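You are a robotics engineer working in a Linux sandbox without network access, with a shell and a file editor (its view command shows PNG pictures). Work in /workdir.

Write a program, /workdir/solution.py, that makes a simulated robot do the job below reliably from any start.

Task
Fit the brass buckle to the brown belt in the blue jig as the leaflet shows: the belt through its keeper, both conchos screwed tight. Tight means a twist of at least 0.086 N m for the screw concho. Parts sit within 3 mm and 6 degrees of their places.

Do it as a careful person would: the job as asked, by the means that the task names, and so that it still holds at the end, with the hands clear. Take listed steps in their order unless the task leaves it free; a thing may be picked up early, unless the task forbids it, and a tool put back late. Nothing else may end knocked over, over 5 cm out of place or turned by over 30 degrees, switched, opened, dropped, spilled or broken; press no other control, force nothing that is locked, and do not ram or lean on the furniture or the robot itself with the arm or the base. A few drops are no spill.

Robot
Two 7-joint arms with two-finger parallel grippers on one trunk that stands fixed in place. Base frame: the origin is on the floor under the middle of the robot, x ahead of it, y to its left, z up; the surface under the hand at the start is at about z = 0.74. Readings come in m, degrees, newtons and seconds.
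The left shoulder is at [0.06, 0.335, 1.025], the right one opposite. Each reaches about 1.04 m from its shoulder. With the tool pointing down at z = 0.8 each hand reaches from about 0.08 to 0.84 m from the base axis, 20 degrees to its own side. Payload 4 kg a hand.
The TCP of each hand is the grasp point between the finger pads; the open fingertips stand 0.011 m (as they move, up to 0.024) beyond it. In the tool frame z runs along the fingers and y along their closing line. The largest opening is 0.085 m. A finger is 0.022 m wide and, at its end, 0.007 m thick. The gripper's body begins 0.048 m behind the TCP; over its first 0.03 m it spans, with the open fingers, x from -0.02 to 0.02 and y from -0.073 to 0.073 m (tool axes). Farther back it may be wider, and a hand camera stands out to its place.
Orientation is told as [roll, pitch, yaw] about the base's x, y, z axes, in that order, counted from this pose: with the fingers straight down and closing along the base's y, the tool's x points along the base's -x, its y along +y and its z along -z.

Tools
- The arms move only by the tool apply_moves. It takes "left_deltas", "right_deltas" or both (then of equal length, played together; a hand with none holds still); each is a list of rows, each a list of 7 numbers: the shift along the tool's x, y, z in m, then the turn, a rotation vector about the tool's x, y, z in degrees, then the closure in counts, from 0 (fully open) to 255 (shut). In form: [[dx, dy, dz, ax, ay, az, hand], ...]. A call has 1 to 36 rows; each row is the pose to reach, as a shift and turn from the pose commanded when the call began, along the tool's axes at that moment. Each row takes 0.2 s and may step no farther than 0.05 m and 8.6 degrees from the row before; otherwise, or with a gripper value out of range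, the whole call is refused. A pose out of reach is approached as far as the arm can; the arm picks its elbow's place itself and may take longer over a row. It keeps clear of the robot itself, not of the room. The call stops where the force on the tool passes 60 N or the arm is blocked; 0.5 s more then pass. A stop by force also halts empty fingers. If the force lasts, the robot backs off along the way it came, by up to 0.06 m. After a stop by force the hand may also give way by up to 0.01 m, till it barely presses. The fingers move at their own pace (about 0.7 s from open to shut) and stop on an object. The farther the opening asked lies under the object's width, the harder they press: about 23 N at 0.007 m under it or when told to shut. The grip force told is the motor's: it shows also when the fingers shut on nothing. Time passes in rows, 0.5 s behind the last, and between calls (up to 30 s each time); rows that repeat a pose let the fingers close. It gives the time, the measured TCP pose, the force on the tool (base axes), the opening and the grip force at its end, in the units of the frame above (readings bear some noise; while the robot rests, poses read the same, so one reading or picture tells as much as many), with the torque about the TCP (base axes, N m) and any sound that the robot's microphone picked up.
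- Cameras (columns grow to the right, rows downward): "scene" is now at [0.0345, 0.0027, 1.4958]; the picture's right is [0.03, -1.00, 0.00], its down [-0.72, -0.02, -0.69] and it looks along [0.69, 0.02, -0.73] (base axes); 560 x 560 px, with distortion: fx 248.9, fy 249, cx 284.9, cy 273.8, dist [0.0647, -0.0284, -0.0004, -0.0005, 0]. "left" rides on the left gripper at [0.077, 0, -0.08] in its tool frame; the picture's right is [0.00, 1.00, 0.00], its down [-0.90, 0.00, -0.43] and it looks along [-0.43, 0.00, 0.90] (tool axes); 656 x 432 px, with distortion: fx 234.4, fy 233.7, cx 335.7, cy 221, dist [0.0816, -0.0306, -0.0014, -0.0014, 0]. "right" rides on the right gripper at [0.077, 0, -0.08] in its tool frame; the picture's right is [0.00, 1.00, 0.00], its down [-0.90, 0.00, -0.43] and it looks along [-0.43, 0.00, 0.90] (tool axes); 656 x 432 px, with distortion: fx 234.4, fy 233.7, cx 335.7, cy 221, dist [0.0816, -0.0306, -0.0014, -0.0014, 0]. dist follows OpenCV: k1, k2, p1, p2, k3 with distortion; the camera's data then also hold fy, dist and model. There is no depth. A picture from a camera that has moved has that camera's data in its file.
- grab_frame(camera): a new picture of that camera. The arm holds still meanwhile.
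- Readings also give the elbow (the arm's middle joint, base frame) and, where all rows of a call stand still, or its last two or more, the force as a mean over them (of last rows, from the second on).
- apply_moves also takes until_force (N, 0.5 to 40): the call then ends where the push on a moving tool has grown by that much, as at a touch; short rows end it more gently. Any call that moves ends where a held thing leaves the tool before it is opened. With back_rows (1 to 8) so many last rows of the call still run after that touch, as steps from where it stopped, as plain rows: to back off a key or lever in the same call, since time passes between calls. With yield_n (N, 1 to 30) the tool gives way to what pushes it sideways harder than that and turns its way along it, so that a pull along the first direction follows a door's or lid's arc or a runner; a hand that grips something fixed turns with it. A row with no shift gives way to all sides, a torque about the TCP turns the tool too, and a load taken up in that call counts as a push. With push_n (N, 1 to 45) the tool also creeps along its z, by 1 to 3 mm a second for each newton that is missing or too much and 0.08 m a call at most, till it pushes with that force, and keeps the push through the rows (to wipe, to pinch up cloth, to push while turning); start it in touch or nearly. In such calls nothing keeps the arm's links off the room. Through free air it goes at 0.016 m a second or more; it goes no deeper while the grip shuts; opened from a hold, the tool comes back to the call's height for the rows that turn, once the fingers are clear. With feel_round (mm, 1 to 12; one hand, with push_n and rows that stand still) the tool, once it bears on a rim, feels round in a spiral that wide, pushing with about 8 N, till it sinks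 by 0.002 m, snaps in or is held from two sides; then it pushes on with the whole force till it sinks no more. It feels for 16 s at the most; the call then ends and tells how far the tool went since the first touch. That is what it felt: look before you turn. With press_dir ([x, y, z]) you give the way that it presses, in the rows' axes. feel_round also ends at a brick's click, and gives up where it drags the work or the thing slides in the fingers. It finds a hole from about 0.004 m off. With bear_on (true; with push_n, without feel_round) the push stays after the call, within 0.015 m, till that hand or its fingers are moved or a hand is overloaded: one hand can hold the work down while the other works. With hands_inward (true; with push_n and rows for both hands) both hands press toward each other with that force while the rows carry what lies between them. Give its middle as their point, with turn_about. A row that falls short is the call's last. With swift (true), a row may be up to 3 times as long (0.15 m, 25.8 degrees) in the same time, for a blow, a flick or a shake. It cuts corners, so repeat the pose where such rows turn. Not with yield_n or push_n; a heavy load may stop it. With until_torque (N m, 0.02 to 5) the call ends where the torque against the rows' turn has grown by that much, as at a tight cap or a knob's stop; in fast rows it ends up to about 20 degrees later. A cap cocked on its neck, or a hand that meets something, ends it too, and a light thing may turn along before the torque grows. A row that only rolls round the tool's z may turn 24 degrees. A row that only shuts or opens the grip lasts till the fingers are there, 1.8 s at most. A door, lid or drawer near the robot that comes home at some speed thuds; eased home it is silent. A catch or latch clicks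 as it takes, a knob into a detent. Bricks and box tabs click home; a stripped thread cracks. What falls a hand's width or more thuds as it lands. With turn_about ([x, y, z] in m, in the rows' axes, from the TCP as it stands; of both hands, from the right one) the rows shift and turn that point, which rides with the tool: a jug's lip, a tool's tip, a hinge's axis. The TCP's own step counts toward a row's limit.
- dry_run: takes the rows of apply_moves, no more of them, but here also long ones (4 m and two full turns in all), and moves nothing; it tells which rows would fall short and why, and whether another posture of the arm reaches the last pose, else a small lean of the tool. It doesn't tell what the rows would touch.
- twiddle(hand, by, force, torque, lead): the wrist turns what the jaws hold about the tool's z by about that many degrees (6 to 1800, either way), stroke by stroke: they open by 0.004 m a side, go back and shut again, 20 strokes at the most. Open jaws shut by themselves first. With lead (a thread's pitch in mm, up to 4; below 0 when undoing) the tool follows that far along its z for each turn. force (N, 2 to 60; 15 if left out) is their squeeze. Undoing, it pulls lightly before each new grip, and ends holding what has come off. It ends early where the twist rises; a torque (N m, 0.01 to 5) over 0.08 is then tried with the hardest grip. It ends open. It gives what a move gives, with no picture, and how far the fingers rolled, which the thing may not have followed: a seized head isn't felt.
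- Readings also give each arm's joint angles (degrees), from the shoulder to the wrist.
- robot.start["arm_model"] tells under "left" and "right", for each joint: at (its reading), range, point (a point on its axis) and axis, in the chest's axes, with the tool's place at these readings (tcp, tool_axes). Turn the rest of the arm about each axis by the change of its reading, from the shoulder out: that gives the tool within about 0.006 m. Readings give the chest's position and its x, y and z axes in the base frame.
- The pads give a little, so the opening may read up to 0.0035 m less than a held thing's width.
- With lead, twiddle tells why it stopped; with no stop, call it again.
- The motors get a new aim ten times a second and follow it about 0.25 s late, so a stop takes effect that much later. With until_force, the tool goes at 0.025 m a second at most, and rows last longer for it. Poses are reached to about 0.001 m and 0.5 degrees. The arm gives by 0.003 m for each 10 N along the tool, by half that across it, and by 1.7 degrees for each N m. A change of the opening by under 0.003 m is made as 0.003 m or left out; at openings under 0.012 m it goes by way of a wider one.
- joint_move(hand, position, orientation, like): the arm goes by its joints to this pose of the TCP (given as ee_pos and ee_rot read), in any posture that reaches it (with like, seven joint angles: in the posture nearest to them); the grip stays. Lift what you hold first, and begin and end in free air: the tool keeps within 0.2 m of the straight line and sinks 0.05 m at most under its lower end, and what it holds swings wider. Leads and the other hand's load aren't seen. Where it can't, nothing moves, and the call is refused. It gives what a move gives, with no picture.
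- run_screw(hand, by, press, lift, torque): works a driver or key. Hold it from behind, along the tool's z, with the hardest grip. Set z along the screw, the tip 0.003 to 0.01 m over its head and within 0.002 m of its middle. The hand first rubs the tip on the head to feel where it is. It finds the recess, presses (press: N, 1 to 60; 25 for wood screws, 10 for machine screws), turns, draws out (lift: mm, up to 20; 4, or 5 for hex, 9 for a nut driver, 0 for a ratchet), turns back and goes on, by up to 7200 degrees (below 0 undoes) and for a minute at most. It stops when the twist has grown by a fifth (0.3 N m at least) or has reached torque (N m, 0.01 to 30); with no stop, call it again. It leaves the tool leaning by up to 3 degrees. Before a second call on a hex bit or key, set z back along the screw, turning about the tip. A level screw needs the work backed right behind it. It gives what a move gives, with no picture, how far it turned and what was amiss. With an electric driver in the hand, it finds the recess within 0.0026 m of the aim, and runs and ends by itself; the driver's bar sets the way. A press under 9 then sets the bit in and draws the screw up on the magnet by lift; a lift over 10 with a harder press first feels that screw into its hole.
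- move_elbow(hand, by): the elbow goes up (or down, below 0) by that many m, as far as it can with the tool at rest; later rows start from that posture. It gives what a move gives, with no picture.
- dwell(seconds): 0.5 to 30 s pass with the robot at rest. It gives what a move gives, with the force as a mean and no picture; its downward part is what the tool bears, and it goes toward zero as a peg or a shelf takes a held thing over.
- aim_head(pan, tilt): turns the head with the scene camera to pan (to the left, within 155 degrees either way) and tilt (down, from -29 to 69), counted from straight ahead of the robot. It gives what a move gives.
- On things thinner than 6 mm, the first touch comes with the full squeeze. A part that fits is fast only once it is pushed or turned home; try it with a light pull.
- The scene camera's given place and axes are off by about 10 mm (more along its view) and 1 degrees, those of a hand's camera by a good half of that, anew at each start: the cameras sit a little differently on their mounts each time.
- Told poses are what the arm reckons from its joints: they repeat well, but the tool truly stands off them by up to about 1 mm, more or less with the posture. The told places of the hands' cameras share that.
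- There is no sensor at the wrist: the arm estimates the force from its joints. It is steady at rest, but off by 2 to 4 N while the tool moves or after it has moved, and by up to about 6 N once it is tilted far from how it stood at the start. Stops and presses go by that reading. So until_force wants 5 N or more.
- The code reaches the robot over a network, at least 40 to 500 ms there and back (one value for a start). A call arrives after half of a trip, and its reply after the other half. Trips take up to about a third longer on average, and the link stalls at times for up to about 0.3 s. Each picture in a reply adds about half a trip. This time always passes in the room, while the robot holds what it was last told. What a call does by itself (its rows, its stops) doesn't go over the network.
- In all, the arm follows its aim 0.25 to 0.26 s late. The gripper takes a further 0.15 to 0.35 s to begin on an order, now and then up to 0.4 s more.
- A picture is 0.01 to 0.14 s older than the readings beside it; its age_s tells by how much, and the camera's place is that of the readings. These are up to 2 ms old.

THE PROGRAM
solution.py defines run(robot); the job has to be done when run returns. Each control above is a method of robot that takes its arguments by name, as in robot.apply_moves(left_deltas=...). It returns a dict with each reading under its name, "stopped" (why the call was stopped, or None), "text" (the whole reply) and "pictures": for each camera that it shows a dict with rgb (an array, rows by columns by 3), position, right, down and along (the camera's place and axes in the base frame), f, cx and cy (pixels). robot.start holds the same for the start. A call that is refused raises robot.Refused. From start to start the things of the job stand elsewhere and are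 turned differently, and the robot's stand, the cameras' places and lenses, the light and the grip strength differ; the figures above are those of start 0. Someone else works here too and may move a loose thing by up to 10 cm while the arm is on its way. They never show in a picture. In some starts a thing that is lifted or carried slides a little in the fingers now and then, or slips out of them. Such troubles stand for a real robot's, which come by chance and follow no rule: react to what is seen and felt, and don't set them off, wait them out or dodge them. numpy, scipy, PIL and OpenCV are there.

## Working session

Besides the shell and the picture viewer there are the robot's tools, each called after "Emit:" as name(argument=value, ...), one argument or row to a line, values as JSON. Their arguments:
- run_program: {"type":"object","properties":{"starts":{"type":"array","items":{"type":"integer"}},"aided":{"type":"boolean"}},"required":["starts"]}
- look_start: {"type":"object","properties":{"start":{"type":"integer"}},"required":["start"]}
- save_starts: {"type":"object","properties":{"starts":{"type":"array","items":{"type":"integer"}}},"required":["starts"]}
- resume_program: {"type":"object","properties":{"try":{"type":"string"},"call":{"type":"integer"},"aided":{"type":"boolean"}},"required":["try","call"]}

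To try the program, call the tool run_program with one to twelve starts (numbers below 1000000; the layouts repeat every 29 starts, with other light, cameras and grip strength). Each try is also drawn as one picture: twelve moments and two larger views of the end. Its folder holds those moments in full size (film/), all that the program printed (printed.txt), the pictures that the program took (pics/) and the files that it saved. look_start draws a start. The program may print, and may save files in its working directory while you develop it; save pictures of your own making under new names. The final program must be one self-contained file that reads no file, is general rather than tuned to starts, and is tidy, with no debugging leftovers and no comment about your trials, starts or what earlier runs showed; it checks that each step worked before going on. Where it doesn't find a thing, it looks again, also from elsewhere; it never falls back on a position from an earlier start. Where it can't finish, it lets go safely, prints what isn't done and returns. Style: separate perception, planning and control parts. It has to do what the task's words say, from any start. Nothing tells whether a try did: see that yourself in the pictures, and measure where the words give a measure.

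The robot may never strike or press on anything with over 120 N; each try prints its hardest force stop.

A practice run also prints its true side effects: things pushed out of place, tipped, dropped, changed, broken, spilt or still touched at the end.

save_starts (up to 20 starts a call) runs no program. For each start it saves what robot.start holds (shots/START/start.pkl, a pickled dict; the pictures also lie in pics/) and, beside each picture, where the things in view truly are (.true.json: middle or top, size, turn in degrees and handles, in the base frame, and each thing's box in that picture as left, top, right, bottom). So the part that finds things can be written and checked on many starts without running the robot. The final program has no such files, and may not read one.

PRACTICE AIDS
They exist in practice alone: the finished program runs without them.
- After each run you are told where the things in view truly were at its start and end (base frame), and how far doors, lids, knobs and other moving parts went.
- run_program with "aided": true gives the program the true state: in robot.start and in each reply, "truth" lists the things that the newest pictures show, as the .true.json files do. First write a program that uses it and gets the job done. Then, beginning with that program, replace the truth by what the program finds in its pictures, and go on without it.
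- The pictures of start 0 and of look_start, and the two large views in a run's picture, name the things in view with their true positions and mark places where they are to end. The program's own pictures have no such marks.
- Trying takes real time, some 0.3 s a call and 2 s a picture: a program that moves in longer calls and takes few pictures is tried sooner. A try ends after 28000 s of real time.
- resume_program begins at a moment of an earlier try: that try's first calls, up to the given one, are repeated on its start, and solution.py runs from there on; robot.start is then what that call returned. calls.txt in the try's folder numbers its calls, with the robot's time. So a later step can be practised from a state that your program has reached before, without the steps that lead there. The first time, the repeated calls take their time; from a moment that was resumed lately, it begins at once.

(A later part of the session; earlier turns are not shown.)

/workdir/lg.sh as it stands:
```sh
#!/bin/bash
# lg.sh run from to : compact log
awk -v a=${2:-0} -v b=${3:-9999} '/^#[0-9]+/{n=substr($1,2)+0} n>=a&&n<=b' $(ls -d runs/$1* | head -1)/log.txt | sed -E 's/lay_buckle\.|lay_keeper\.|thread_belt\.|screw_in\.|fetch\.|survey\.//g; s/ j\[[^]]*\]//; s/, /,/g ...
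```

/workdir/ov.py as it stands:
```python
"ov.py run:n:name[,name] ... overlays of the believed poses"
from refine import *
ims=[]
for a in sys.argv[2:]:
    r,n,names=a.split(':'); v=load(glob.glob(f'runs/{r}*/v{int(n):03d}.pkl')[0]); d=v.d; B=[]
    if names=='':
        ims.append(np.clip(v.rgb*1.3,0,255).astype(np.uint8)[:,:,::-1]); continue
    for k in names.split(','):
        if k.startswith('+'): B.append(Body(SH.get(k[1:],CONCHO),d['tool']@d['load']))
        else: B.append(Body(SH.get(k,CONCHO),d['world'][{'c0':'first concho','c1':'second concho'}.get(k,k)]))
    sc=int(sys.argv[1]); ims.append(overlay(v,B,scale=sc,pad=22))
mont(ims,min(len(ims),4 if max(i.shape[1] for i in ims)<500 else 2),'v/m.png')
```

Emit:
run_program(
  starts=[8,10,11,12,13,14,15,16],
  aided=true,
)

```text
start 8: the program crashed; ended at 132 s after 44 calls; force stops 0; side effects: none; picture: runs/022_start8/film.png
truly, at the start (base frame, m): brass buckle middle [0.538, 0.258, 0.744], turned -36.0 degrees; belt keeper middle [0.614, 0.373, 0.747], turned -28.0 degrees; drilled belt strap middle [0.549, 0.074, 0.773], turned -78.0 degrees; screw concho middle [0.705, -0.114, 0.758], turned -90.0 degrees; screw concho middle [0.705, -0.166, 0.758], turned -90.0 degrees; brass buckle prong middle [0.502, 0.284, 0.751], turned to -0.0 degrees (shut 0.0, open 75.0); thumb nut middle [0.605, 0.575, 0.747], turned -90.0 degrees
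truly, at the end (base frame, m): brass buckle middle [0.538, 0.258, 0.744], turned -36.0 degrees; drilled belt strap middle [0.549, 0.074, 0.773], turned -78.0 degrees; screw concho middle [0.535, -0.002, 0.749], turned 46.0 degrees; screw concho middle [0.705, -0.166, 0.758], turned -90.0 degrees; brass buckle prong middle [0.502, 0.284, 0.751], turned to -0.0 degrees (shut 0.0, open 75.0)
truly, parts that move: brass buckle prong turns from 0 (shut) to 75 (open) degrees: -0 at the start, -0 to -0 on the way, -0 at the end
NCHOS[0], rng.uniform(0.15, 0.19), rng.uniform(-0.07, 0.0), 0.047))
                    ~~~~~~^^^^^^^^^^^^^^^^^^^^^^^^^^^^^^^^^^^^^^^^^^^^^^^^^^^^^^^^^^^^^^^^^^^^^
  File "solution.py", line 1728, in concho
    _drop(job, pose(at, P[:3, :3]) @ turn('y', rng.uniform(-45, 5)), 'screw concho', rng)
    ~~~~~^^^^^^^^^^^^^^^^^^^^^^^^^^^^^^^^^^^^^^^^^^^^^^^^^^^^^^^^^^^^^^^^^^^^^^^^^^^^^^^^
  File "solution.py", line 1700, in _drop
    job.carry(shift(z=30 * MM) @ goal)
    ~~~~~~~~~^^^^^^^^^^^^^^^^^^^^^^^^^
  File "solution.py", line 1317, in carry
    self.arm.travel(within_reach(self.arm.side, goal @ inverse(self.arm.load.pose)), self.around())
    ~~~~~~~~~~~~~~~^^^^^^^^^^^^^^^^^^^^^^^^^^^^^^^^^^^^^^^^^^^^^^^^^^^^^^^^^^^^^^^^^^^^^^^^^^^^^^^^
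  File "solution.py", line 1047, in travel
    self.play(route(self.side, self.aim, self.roll, goal, self.opening, self.load, surroundings) + [goal])
    ~~~~~~~~~^^^^^^^^^^^^^^^^^^^^^^^^^^^^^^^^^^^^^^^^^^^^^^^^^^^^^^^^^^^^^^^^^^^^^^^^^^^^^^^^^^^^^^^^^^^^^
  File "solution.py", line 1037, in play
    raise Trouble(f"the {self.side} arm did not get there: {stopped or 'it fell short'}")
<run_path>.Trouble: the left arm did not get there: it fell short

During handling of the above exception, another exception occurred:

Traceback (most recent call last):
  File "solution.py", line 1734, in run
    attempt(lambda: concho(CONCHOS[0], rng.uniform(0.15, 0.19), rng.uniform(-0.07, 0.0), 0.047))
    ~~~~~~~^^^^^^^^^^^^^^^^^^^^^^^^^^^^^^^^^^^^^^^^^^^^^^^^^^^^^^^^^^^^^^^^^^^^^^^^^^^^^^^^^^^^^
  File "solution.py", line 1724, in attempt
    job.held = None; job.arm.load = None; job.arm.set_jaw(0.06); job.arm.rise(0.03)
                                                                 ~~~~~~~~~~~~^^^^^^
  File "solution.py", line 1044, in rise
    self.move(within_reach(self.side, shift(z=height) @ self.aim))
    ~~~~~~~~~^^^^^^^^^^^^^^^^^^^^^^^^^^^^^^^^^^^^^^^^^^^^^^^^^^^^^
  File "solution.py", line 1041, in move
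    self.play(line(self.aim, goal, stride, 3.0) + [goal])
    ~~~~~~~~~^^^^^^^^^^^^^^^^^^^^^^^^^^^^^^^^^^^^^^^^^^^^
  File "solution.py", line 1037, in play
    raise Trouble(f"the {self.side} arm did not get there: {stopped or 'it fell short'}")
<run_path>.Trouble: the left arm did not get there: it fell short

start 10: the program ran to its end; ended at 331 s after 146 calls; force stops 0; side effects: none; picture: runs/022_start10/film.png
truly, at the start (base frame, m): brass buckle middle [0.609, 0.159, 0.744], turned -104.0 degrees; belt keeper middle [0.612, 0.014, 0.747], turned -146.0 degrees; drilled belt strap middle [0.581, -0.188, 0.773], turned -71.0 degrees; screw concho middle [0.705, -0.314, 0.758], turned -90.0 degrees; screw concho middle [0.705, -0.366, 0.758], turned -90.0 degrees; thumb nut middle [0.605, 0.45, 0.747], turned -90.0 degrees; stop pin middle [0.68, 0.445, 0.761], turned -90.0 degrees; thumb nut middle [0.605, 0.375, 0.747], turned -90.0 degrees; drive punch middle [0.77, 0.467, 0.782], turned -90.0 degrees; drive punch middle [0.77, 0.431, 0.782], turned -90.0 degrees; drive punch middle [0.77, 0.395, 0.782], turned -90.0 degrees; drive punch middle [0.77, 0.359, 0.782], turned -90.0 degrees
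truly, at the end (base frame, m): brass buckle middle [0.677, 0.035, 0.759], turned -124.0 degrees; belt keeper middle [0.707, -0.107, 0.77], turned -160.0 degrees; drilled belt strap middle [0.602, -0.121, 0.756], turned -80.0 degrees; screw concho middle [0.704, -0.26, 0.749], turned -78.0 degrees; screw concho middle [0.699, -0.14, 0.771], turned -113.0 degrees; brass buckle prong middle [0.701, 0.073, 0.757], turned to -0.0 degrees (shut 0.0, open 75.0); thumb nut middle [0.605, 0.45, 0.747], turned -90.0 degrees; thumb nut middle [0.605, 0.375, 0.747], turned -90.0 degrees; stop pin middle [0.68, 0.445, 0.761], turned -90.0 degrees; buckle leaflet middle [0.932, -0.105, 0.873], turned -100.0 degrees; drive punch middle [0.77, 0.323, 0.782], turned -90.0 degrees; drive punch middle [0.77, 0.467, 0.782], turned -90.0 degrees; drive punch middle [0.77, 0.359, 0.782], turned -90.0 degrees; drive punch middle [0.77, 0.431, 0.782], turned -90.0 degrees
truly, parts that move: brass buckle prong turns from 0 (shut) to 75 (open) degrees: -0 at the start, -0 to -0 on the way, -0 at the end
>> DROP screw concho [46, 48, 50, 52] ([0.704, -0.26, 0.749], -78.0, 180, [0.74, 0.758])
>> DROP screw concho [67, 69, 71, 73] ([0.7, -0.14, 0.771], -116.0, 150, [0.758, 0.785])
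>> DROP belt keeper [92, 94, 96, 98] ([0.707, -0.107, 0.77], -160.0, 172, [0.76, 0.78])
>> DROP brass buckle [116, 118, 120, 122] ([0.677, 0.035, 0.759], -124.0, 13, [0.739, 0.778])
>> DROP drilled belt strap [140, 142, 144, 146] ([0.602, -0.121, 0.756], -80.0, 90, [0.74, 0.772])

start 11: the program ran to its end; ended at 311 s after 144 calls; force stops 0; side effects: none; picture: runs/022_start11/film.png
truly, at the start (base frame, m): brass buckle middle [0.581, 0.131, 0.744], turned 86.0 degrees; belt keeper middle [0.513, -0.071, 0.747], turned -24.0 degrees; drilled belt strap middle [0.619, -0.145, 0.773], turned -86.0 degrees; screw concho middle [0.705, -0.264, 0.758], turned -90.0 degrees; screw concho middle [0.705, -0.316, 0.758], turned -90.0 degrees; brass buckle prong middle [0.578, 0.087, 0.751], turned to -0.0 degrees (shut 0.0, open 75.0)
truly, at the end (base frame, m): brass buckle middle [0.675, 0.083, 0.759], turned -99.0 degrees; belt keeper middle [0.564, -0.054, 0.747], turned -18.0 degrees; drilled belt strap middle [0.647, -0.038, 0.791], turned -102.0 degrees; screw concho middle [0.639, -0.221, 0.749], turned -64.0 degrees; screw concho middle [0.724, -0.144, 0.773], turned -92.0 degrees; brass buckle prong middle [0.681, 0.127, 0.756], turned to -0.0 degrees (shut 0.0, open 75.0); thumb nut middle [0.605, 0.5, 0.747], turned -90.0 degrees; thumb nut middle [0.605, 0.425, 0.747], turned -90.0 degrees; stop pin middle [0.68, 0.495, 0.761], turned -90.0 degrees; drive punch middle [0.77, 0.373, 0.782], turned -90.0 degrees; drive punch middle [0.77, 0.517, 0.782], turned -90.0 degrees; drive punch middle [0.77, 0.481, 0.782], turned -90.0 degrees; drive punch middle [0.77, 0.445, 0.782], turned -90.0 degrees; drive punch middle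 [0.77, 0.409, 0.782], turned -90.0 degrees
truly, parts that move: brass buckle prong turns from 0 (shut) to 75 (open) degrees: -0 at the start, -0 to -0 on the way, -0 at the end
>> DROP screw concho [46, 48, 50, 52] ([0.649, -0.22, 0.752], -75.0, 114, [0.735, 0.769])
>> DROP screw concho [67, 69, 71, 73] ([0.724, -0.144, 0.773], -92.0, 0, [0.764, 0.783])
>> DROP belt keeper [90, 92, 94, 96] ([0.564, -0.054, 0.747], -18.0, 0, [0.74, 0.754])
>> DROP brass buckle [114, 116, 118, 120] ([0.675, 0.083, 0.759], -98.0, 12, [0.74, 0.779])
>> DROP drilled belt strap [138, 140, 142, 144] ([0.647, -0.038, 0.791], -102.0, 16, [0.733, 0.85])

start 12: the program ran to its end; ended at 339 s after 150 calls; force stops 0; side effects: none; picture: runs/022_start12/film.png
truly, at the start (base frame, m): brass buckle middle [0.685, 0.352, 0.744], turned 61.0 degrees; belt keeper middle [0.771, 0.191, 0.747], turned -144.0 degrees; drilled belt strap middle [0.526, 0.019, 0.773], turned -67.0 degrees; screw concho middle [0.705, -0.164, 0.758], turned -90.0 degrees; screw concho middle [0.705, -0.216, 0.758], turned -90.0 degrees; brass buckle prong middle [0.664, 0.313, 0.751], turned to -0.0 degrees (shut 0.0, open 75.0); thumb nut middle [0.605, 0.525, 0.747], turned -90.0 degrees
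truly, at the end (base frame, m): brass buckle middle [0.679, 0.182, 0.76], turned -88.0 degrees; belt keeper middle [0.725, 0.03, 0.774], turned 79.0 degrees; drilled belt strap middle [0.526, 0.019, 0.773], turned -67.0 degrees; screw concho middle [0.634, -0.133, 0.748], turned -53.0 degrees; screw concho middle [0.712, -0.005, 0.772], turned -89.0 degrees; brass buckle prong middle [0.678, 0.226, 0.756], turned to -0.0 degrees (shut 0.0, open 75.0)
truly, parts that move: brass buckle prong turns from 0 (shut) to 75 (open) degrees: -0 at the start, -0 to -0 on the way, -0 at the end
>> DROP screw concho [46, 48, 50, 52] ([0.634, -0.133, 0.748], -53.0, 37, [0.731, 0.765])
>> DROP screw concho [67, 69, 71, 73] ([0.712, -0.005, 0.772], -89.0, 37, [0.757, 0.788])
>> DROP belt keeper [98, 100, 102, 104] ([0.725, 0.03, 0.774], 79.0, 0, [0.767, 0.782])
>> DROP brass buckle [121, 123, 125, 127] ([0.679, 0.182, 0.76], -88.0, 13, [0.74, 0.779])
!!! TROUBLE at 148: the belt is not found where it was seen

start 13: the program crashed; ended at 121 s after 42 calls; force stops 0; side effects: none; picture: runs/022_start13/film.png
truly, at the start (base frame, m): brass buckle middle [0.632, 0.353, 0.744], turned -14.0 degrees; belt keeper middle [0.744, 0.378, 0.747], turned -11.0 degrees; drilled belt strap middle [0.515, 0.06, 0.773], turned -100.0 degrees; screw concho middle [0.705, -0.114, 0.758], turned -90.0 degrees; screw concho middle [0.705, -0.166, 0.758], turned -90.0 degrees; brass buckle prong middle [0.589, 0.363, 0.751], turned to -0.0 degrees (shut 0.0, open 75.0); thumb nut middle [0.605, 0.575, 0.747], turned -90.0 degrees; drive punch middle [0.77, 0.523, 0.782], turned -90.0 degrees; drive punch middle [0.77, 0.559, 0.782], turned -90.0 degrees; thumb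 nut middle [0.605, 0.65, 0.747], turned -90.0 degrees; drive punch middle [0.77, 0.595, 0.782], turned -90.0 degrees; stop pin middle [0.68, 0.645, 0.761], turned -90.0 degrees; drive punch middle [0.77, 0.631, 0.782], turned -90.0 degrees
truly, at the end (base frame, m): brass buckle middle [0.632, 0.353, 0.744], turned -14.0 degrees; drilled belt strap middle [0.515, 0.06, 0.773], turned -100.0 degrees; screw concho middle [0.617, 0.097, 0.748], turned -157.0 degrees; screw concho middle [0.705, -0.166, 0.758], turned -90.0 degrees
truly, parts that move: brass buckle prong turns from 0 (shut) to 75 (open) degrees: -0 at the start, -0 to -0 on the way, -0 at the end
NCHOS[0], rng.uniform(0.15, 0.19), rng.uniform(-0.07, 0.0), 0.047))
                    ~~~~~~^^^^^^^^^^^^^^^^^^^^^^^^^^^^^^^^^^^^^^^^^^^^^^^^^^^^^^^^^^^^^^^^^^^^^
  File "solution.py", line 1728, in concho
    _drop(job, pose(at, P[:3, :3]) @ turn('y', rng.uniform(-45, 5)), 'screw concho', rng)
    ~~~~~^^^^^^^^^^^^^^^^^^^^^^^^^^^^^^^^^^^^^^^^^^^^^^^^^^^^^^^^^^^^^^^^^^^^^^^^^^^^^^^^
  File "solution.py", line 1700, in _drop
    job.carry(shift(z=30 * MM) @ goal)
    ~~~~~~~~~^^^^^^^^^^^^^^^^^^^^^^^^^
  File "solution.py", line 1317, in carry
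    self.arm.travel(within_reach(self.arm.side, goal @ inverse(self.arm.load.pose)), self.around())
    ~~~~~~~~~~~~~~~^^^^^^^^^^^^^^^^^^^^^^^^^^^^^^^^^^^^^^^^^^^^^^^^^^^^^^^^^^^^^^^^^^^^^^^^^^^^^^^^
  File "solution.py", line 1047, in travel
    self.play(route(self.side, self.aim, self.roll, goal, self.opening, self.load, surroundings) + [goal])
    ~~~~~~~~~^^^^^^^^^^^^^^^^^^^^^^^^^^^^^^^^^^^^^^^^^^^^^^^^^^^^^^^^^^^^^^^^^^^^^^^^^^^^^^^^^^^^^^^^^^^^^
  File "solution.py", line 1037, in play
    raise Trouble(f"the {self.side} arm did not get there: {stopped or 'it fell short'}")
<run_path>.Trouble: the left arm did not get there: it fell short

During handling of the above exception, another exception occurred:

Traceback (most recent call last):
  File "solution.py", line 1734, in run
    attempt(lambda: concho(CONCHOS[0], rng.uniform(0.15, 0.19), rng.uniform(-0.07, 0.0), 0.047))
    ~~~~~~~^^^^^^^^^^^^^^^^^^^^^^^^^^^^^^^^^^^^^^^^^^^^^^^^^^^^^^^^^^^^^^^^^^^^^^^^^^^^^^^^^^^^^
  File "solution.py", line 1724, in attempt
    job.held = None; job.arm.load = None; job.arm.set_jaw(0.06); job.arm.rise(0.03)
                                                                 ~~~~~~~~~~~~^^^^^^
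  File "solution.py", line 1044, in rise
    self.move(within_reach(self.side, shift(z=height) @ self.aim))
    ~~~~~~~~~^^^^^^^^^^^^^^^^^^^^^^^^^^^^^^^^^^^^^^^^^^^^^^^^^^^^^
  File "solution.py", line 1041, in move
    self.play(line(self.aim, goal, stride, 3.0) + [goal])
    ~~~~~~~~~^^^^^^^^^^^^^^^^^^^^^^^^^^^^^^^^^^^^^^^^^^^^
  File "solution.py", line 1037, in play
    raise Trouble(f"the {self.side} arm did not get there: {stopped or 'it fell short'}")
<run_path>.Trouble: the left arm did not get there: it fell short

start 14: the program crashed; ended at 145 s after 52 calls; force stops 0; side effects: none; picture: runs/022_start14/film.png
truly, at the start (base frame, m): brass buckle middle [0.51, 0.078, 0.744], turned -25.0 degrees; belt keeper middle [0.615, 0.188, 0.747], turned 64.0 degrees; drilled belt strap middle [0.551, -0.211, 0.773], turned -102.0 degrees; screw concho middle [0.655, -0.264, 0.758], turned -90.0 degrees; screw concho middle [0.655, -0.316, 0.758], turned -90.0 degrees; brass buckle prong middle [0.47, 0.097, 0.751], turned to -0.0 degrees (shut 0.0, open 75.0)
truly, at the end (base frame, m): brass buckle middle [0.51, 0.078, 0.744], turned -25.0 degrees; belt keeper middle [0.615, 0.188, 0.747], turned 64.0 degrees; drilled belt strap middle [0.551, -0.211, 0.773], turned -102.0 degrees; screw concho middle [0.639, -0.22, 0.748], turned -97.0 degrees; screw concho middle [0.655, -0.316, 0.758], turned -90.0 degrees; thumb nut middle [0.555, 0.5, 0.747], turned -90.0 degrees; thumb nut middle [0.555, 0.425, 0.747], turned -90.0 degrees; stop pin middle [0.63, 0.495, 0.761], turned -90.0 degrees; drive punch middle [0.72, 0.517, 0.782], turned -90.0 degrees; drive punch middle [0.72, 0.481, 0.782], turned -90.0 degrees; drive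 punch middle [0.72, 0.445, 0.782], turned -90.0 degrees; brass buckle prong middle [0.47, 0.097, 0.751], turned to -0.0 degrees (shut 0.0, open 75.0); drive punch middle [0.72, 0.409, 0.782], turned -90.0 degrees; drive punch middle [0.72, 0.373, 0.782], turned -90.0 degrees
truly, parts that move: brass buckle prong turns from 0 (shut) to 75 (open) degrees: -0 at the start, -0 to -0 on the way, -0 at the end
   ~~~~~~^^^^^^^^^^^^^^^^^^^^^^^^^^^^^^^^^^^^^^^^^^^^^^^^^^^^^^^^^^^^^^^^^^^^^
  File "solution.py", line 1728, in concho
    _drop(job, pose(at, P[:3, :3]) @ turn('y', rng.uniform(-45, 5)), 'screw concho', rng)
    ~~~~~^^^^^^^^^^^^^^^^^^^^^^^^^^^^^^^^^^^^^^^^^^^^^^^^^^^^^^^^^^^^^^^^^^^^^^^^^^^^^^^^
  File "solution.py", line 1703, in _drop
    _views(job, np.r_[goal[:2, 3], TABLE + 0.01], label)
    ~~~~~~^^^^^^^^^^^^^^^^^^^^^^^^^^^^^^^^^^^^^^^^^^^^^^
  File "solution.py", line 1692, in _views
    arm.travel(within_reach(side, pose(spot) @ pointing(bearing(side, spot), pitch) @ shift(-x, y, -0.135)), job.around())
    ~~~~~~~~~~^^^^^^^^^^^^^^^^^^^^^^^^^^^^^^^^^^^^^^^^^^^^^^^^^^^^^^^^^^^^^^^^^^^^^^^^^^^^^^^^^^^^^^^^^^^^^^^^^^^^^^^^^^^^
  File "solution.py", line 1047, in travel
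    self.play(route(self.side, self.aim, self.roll, goal, self.opening, self.load, surroundings) + [goal])
    ~~~~~~~~~^^^^^^^^^^^^^^^^^^^^^^^^^^^^^^^^^^^^^^^^^^^^^^^^^^^^^^^^^^^^^^^^^^^^^^^^^^^^^^^^^^^^^^^^^^^^^
  File "solution.py", line 1037, in play
    raise Trouble(f"the {self.side} arm did not get there: {stopped or 'it fell short'}")
<run_path>.Trouble: the right arm did not get there: it fell short

During handling of the above exception, another exception occurred:

Traceback (most recent call last):
  File "solution.py", line 1734, in run
    attempt(lambda: concho(CONCHOS[0], rng.uniform(0.15, 0.19), rng.uniform(-0.07, 0.0), 0.047))
    ~~~~~~~^^^^^^^^^^^^^^^^^^^^^^^^^^^^^^^^^^^^^^^^^^^^^^^^^^^^^^^^^^^^^^^^^^^^^^^^^^^^^^^^^^^^^
  File "solution.py", line 1724, in attempt
    job.held = None; job.arm.load = None; job.arm.set_jaw(0.06); job.arm.rise(0.03)
                                                                 ~~~~~~~~~~~~^^^^^^
  File "solution.py", line 1044, in rise
    self.move(within_reach(self.side, shift(z=height) @ self.aim))
    ~~~~~~~~~^^^^^^^^^^^^^^^^^^^^^^^^^^^^^^^^^^^^^^^^^^^^^^^^^^^^^
  File "solution.py", line 1041, in move
    self.play(line(self.aim, goal, stride, 3.0) + [goal])
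    ~~~~~~~~~^^^^^^^^^^^^^^^^^^^^^^^^^^^^^^^^^^^^^^^^^^^^
  File "solution.py", line 1037, in play
    raise Trouble(f"the {self.side} arm did not get there: {stopped or 'it fell short'}")
<run_path>.Trouble: the right arm did not get there: it fell short

start 15: the program ran to its end; ended at 337 s after 144 calls; force stops 0; side effects: none; picture: runs/022_start15/film.png
truly, at the start (base frame, m): brass buckle middle [0.628, 0.256, 0.744], turned -1.0 degrees; belt keeper middle [0.668, 0.001, 0.747], turned -2.0 degrees; drilled belt strap middle [0.56, 0.018, 0.773], turned -84.0 degrees; screw concho middle [0.755, -0.164, 0.758], turned -90.0 degrees; screw concho middle [0.755, -0.216, 0.758], turned -90.0 degrees; brass buckle prong middle [0.584, 0.257, 0.751], turned to -0.0 degrees (shut 0.0, open 75.0)
truly, at the end (base frame, m): brass buckle middle [0.709, 0.185, 0.758], turned -75.0 degrees; belt keeper middle [0.664, 0.054, 0.746], turned 80.0 degrees; drilled belt strap middle [0.63, 0.046, 0.767], turned -68.0 degrees; screw concho middle [0.743, -0.112, 0.749], turned -103.0 degrees; screw concho middle [0.704, -0.082, 0.751], turned -85.0 degrees; brass buckle prong middle [0.696, 0.228, 0.757], turned to -0.0 degrees (shut 0.0, open 75.0); drive punch middle [0.82, 0.473, 0.782], turned -90.0 degrees; thumb nut middle [0.655, 0.525, 0.747], turned -90.0 degrees; buckle leaflet middle [1.009, 0.179, 0.873], turned -73.0 degrees; thumb nut middle [0.655, 0.6, 0.747], turned -90.0 degrees
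truly, parts that move: brass buckle prong turns from 0 (shut) to 75 (open) degrees: -0 at the start, -0 to -0 on the way, -0 at the end
>> DROP screw concho [46, 48, 50, 52] ([0.743, -0.112, 0.749], -103.0, 0, [0.74, 0.758])
>> DROP screw concho [67, 69, 71, 73] ([0.703, -0.021, 0.751], -87.0, 90, [0.74, 0.762])
>> DROP belt keeper [91, 93, 95, 97] ([0.664, 0.054, 0.746], -106.0, 90, [0.74, 0.752])
>> DROP brass buckle [114, 116, 118, 120] ([0.709, 0.185, 0.758], -75.0, 12, [0.739, 0.777])
>> DROP drilled belt strap [138, 140, 142, 144] ([0.63, 0.046, 0.767], -68.0, 94, [0.738, 0.796])

start 16: the program ran to its end; ended at 308 s after 150 calls; force stops 0; side effects: none; picture: runs/022_start16/film.png
truly, at the start (base frame, m): brass buckle middle [0.668, 0.402, 0.744], turned 62.0 degrees; belt keeper middle [0.737, 0.253, 0.747], turned 3.0 degrees; drilled belt strap middle [0.588, 0.023, 0.773], turned -112.0 degrees; screw concho middle [0.705, -0.164, 0.758], turned -90.0 degrees; screw concho middle [0.705, -0.216, 0.758], turned -90.0 degrees; brass buckle prong middle [0.648, 0.363, 0.751], turned to -0.0 degrees (shut 0.0, open 75.0); thumb nut middle [0.605, 0.525, 0.747], turned -90.0 degrees; drive punch middle [0.77, 0.473, 0.782], turned -90.0 degrees
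truly, at the end (base frame, m): brass buckle middle [0.645, 0.193, 0.744], turned -88.0 degrees; belt keeper middle [0.708, 0.022, 0.774], turned -67.0 degrees; drilled belt strap middle [0.69, 0.038, 0.826], turned -92.0 degrees; screw concho middle [0.66, -0.11, 0.751], turned -67.0 degrees; brass buckle prong middle [0.644, 0.238, 0.751], turned to -0.0 degrees (shut 0.0, open 75.0); drive punch middle [0.77, 0.473, 0.782], turned -90.0 degrees; drive punch middle [0.77, 0.509, 0.782], turned -90.0 degrees; thumb nut middle [0.605, 0.525, 0.747], turned -90.0 degrees; drive punch middle [0.77, 0.545, 0.782], turned -90.0 degrees; buckle leaflet middle [0.933, -0.025, 0.873], turned -84.0 degrees; stop pin middle [0.68, 0.595, 0.761], turned -90.0 degrees; drive punch middle [0.77, 0.581, 0.782], turned -90.0 degrees; thumb nut middle [0.605, 0.6, 0.747], turned -90.0 degrees; drive punch middle [0.77, 0.617, 0.782], turned -90.0 degrees
truly, parts that move: brass buckle prong turns from 0 (shut) to 75 (open) degrees: -0 at the start, -0 to -0 on the way, -0 at the end
>> DROP screw concho [46, 48, 50, 52] ([0.66, -0.11, 0.751], -67.0, 90, [0.738, 0.764])
>> DROP screw concho [67, 69, 71, 73] ([0.693, -0.052, 0.773], -96.0, 180, [0.764, 0.783])
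>> DROP belt keeper [97, 99, 101, 103] ([0.706, 0.025, 0.774], -68.0, 6, [0.766, 0.783])
>> DROP brass buckle [120, 122, 124, 126] ([0.645, 0.193, 0.744], -88.0, 0, [0.74, 0.749])
>> DROP drilled belt strap [144, 146, 148, 150] ([0.69, 0.038, 0.826], -92.0, 26, [0.753, 0.9])
```

```bash
cd /workdir && for a in "8 40 44" "13 38 42" "14 38 52"; do set -- $a; awk -v a=$2 -v b=$3 '/^#[0-9]+/{n=substr($1,2)+0} n>=a&&n<=b' runs/022_start$1/log.txt | grep -E "^#" | grep -v LOOK | sed -E 's/, /,/g; s/ F\[[^]]*\]//; s/hand out of reach,approached as far as the arm can//' | cut -c1-230; echo; done; ./lg.sh 022_start12 128 136
```

```text
#40 121s l carry.move [702.3,-111.2,802.1] [0.2,18.1,145.6] j[26,69,-29,41,32,56,-12] o21.6/40
#42 130s l carry.travel [516.9,19.3,877.4] [0.4,30.8,-31.0] j[32,71,-10,23,7,117,175] o21.6/40 left : row 33 (row 33: joint 6,7 at its end (1 is at the shoulder); short by 0.002 m and 3.0 degrees)
#43 131s l set_jaw [516.9,19.2,877.4] [0.4,30.8,-31.5] j[32,71,-9,23,7,117,176] o60.5/0 heard: thud
#44 132s l rise.move [514.8,20.9,891.4] [0.4,30.8,-31.5] j[32,70,-10,23,7,118,175] o60.5/0 left : row 4 (row 4: joint 6,7 at its end (1 is at the shoulder); short by 0.006 m and 0.0 degrees)

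#38 111s l carry.move [703.7,-110.7,801.6] [-0.3,18.2,145.7] j[30,67,-16,42,18,54,-8] o21.7/20
#40 118s l carry.travel [510.4,6.0,878.1] [-0.3,33.3,-12.1] j[28,72,-11,22,-2,118,157] o21.7/20 left : row 30 (row 30: joint 6 at its end (1 is at the shoulder); short by 0.004 m and 3.0 degrees)
#41 120s l set_jaw [510.5,6.0,878.5] [-0.3,33.3,-12.1] j[28,72,-11,22,-2,118,157] o60.8/0
#42 121s l rise.move [509.9,7.1,894.7] [-1.0,32.8,-12.4] j[27,71,-20,22,4,118,155] o60.8/0 left : row 4 (row 4: joint 6 at its end (1 is at the shoulder); short by 0.004 m and 1.0 degrees)

#38 113s r carry.move [653.8,-265.3,801.6] [-0.1,10.0,-174.1] j[-3,48,-15,84,18,40,-14] o22.0/27
#40 117s r carry.travel [625.4,-224.1,837.1] [-0.5,50.8,-173.9] j[28,42,20,128,6,-40,-19] o21.7/27
#41 119s r move [625.5,-223.6,807.7] [0.2,51.2,-173.8] j[28,48,19,128,3,-45,-19] o21.7/27
#42 120s r let_go.set_jaw [625.6,-223.6,807.6] [0.3,51.2,-173.8] j[28,48,20,128,3,-45,-19] o35.7/0
#43 123s r rise.move [625.8,-223.2,857.5] [0.3,51.2,-173.7] j[29,39,20,128,4,-37,-17] o35.7/0
#44 125s r set_jaw [625.6,-223.3,857.1] [0.3,51.2,-173.7] j[29,39,20,128,4,-37,-17] o84.7/0
#45 128s r travel [566.2,-236.6,865.3] [-0.4,20.0,-169.5] j[-1,30,-15,110,20,22,-18] o84.7/0
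#47 131s r travel [582.6,-376.2,861.2] [-0.2,19.9,-169.5] j[-26,33,-24,107,17,24,3] o84.7/0
#49 140s r travel [531.6,-298.9,860.6] [-0.2,22.8,-28.1] j[23,56,54,75,-44,94,-175] o84.7/0
#50 141s r travel [524.3,-291.6,859.1] [0.1,23.4,-50.3] j[31,75,93,84,-74,118,-176] o84.7/0 right : row 4 (row 4: joint 6,7 at its end (1 is at the shoulder); short by 0.003 m and 4.0 degrees)
#51 143s r set_jaw [524.5,-291.6,859.5] [0.2,23.4,-50.2] j[31,75,93,84,-74,117,-176] o59.8/0
#52 145s r rise.move [522.0,-292.2,878.7] [0.6,23.1,-50.1] j[31,73,94,84,-72,118,-175] o59.8/0 right : row 5 (row 5: joint 6,7 at its end (1 is at the shoulder); short by 0.006 m and 0.0 degrees)

#128 272s l hunt.view_of.travel [449.3,66.1,884.0] [0.0,19.9,146.0] F[-0.2,-0.2,-0.4] o85.1/0
     search belt 0.66 [526.9,13.9,740.0] h114.7 t0.0; 0.58 [536.1,-7.7,740.0] h116.0 t0.0;
     fit  belt m0.66 c0.83 [527.0,14.1,740.0] h113.5 t0.1 moved 0.2/1.2 | true [0.526,0.019] z0.74 h-67.0 t0
     plan belt ('right',40,180,1.61,None)
#130 277s l pick.use.park.travel [400.0,560.0,999.2] [0.2,-0.1,-145.1] F[0.7,1.0,-2.1] o85.1/0
#132 284s r pick.travel [498.0,81.9,849.6] [-0.1,40.0,113.5] F[0.8,1.2,0.7] o49.9/0
     FAIL belt m0.35 c0.83 [527.7,14.6,740.1] h113.4 t0.0 moved 0.8/0.1 | true [0.526,0.019] z0.74 h-67.0 t0
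#134 290s r pick.hunt.view_of.use.park.travel [399.2,-559.6,1000.5] [0.0,-0.1,145.1] F[-0.6,-0.5,-0.1] o49.9/0
#135 294s l pick.hunt.view_of.travel [454.0,63.1,883.7] [-0.1,20.1,146.1] F[-1.2,0.9,-0.3] o85.1/0
     search belt 0.66 [526.1,17.0,740.0] h113.4 t0.0; 0.59 [537.1,-7.8,740.0] h114.7 t0.0;
     fit  belt m0.72 c0.83 [526.5,15.2,740.1] h113.6 t0.0 moved 1.8/0.2 | true [0.526,0.019] z0.74 h-67.0 t0
     plan belt ('right',40,180,1.62,None)
```

```bash
cd /workdir && python3 ov.py 2 022_start12:129:belt 022_start12:133:belt
```

```text
(no output)
```

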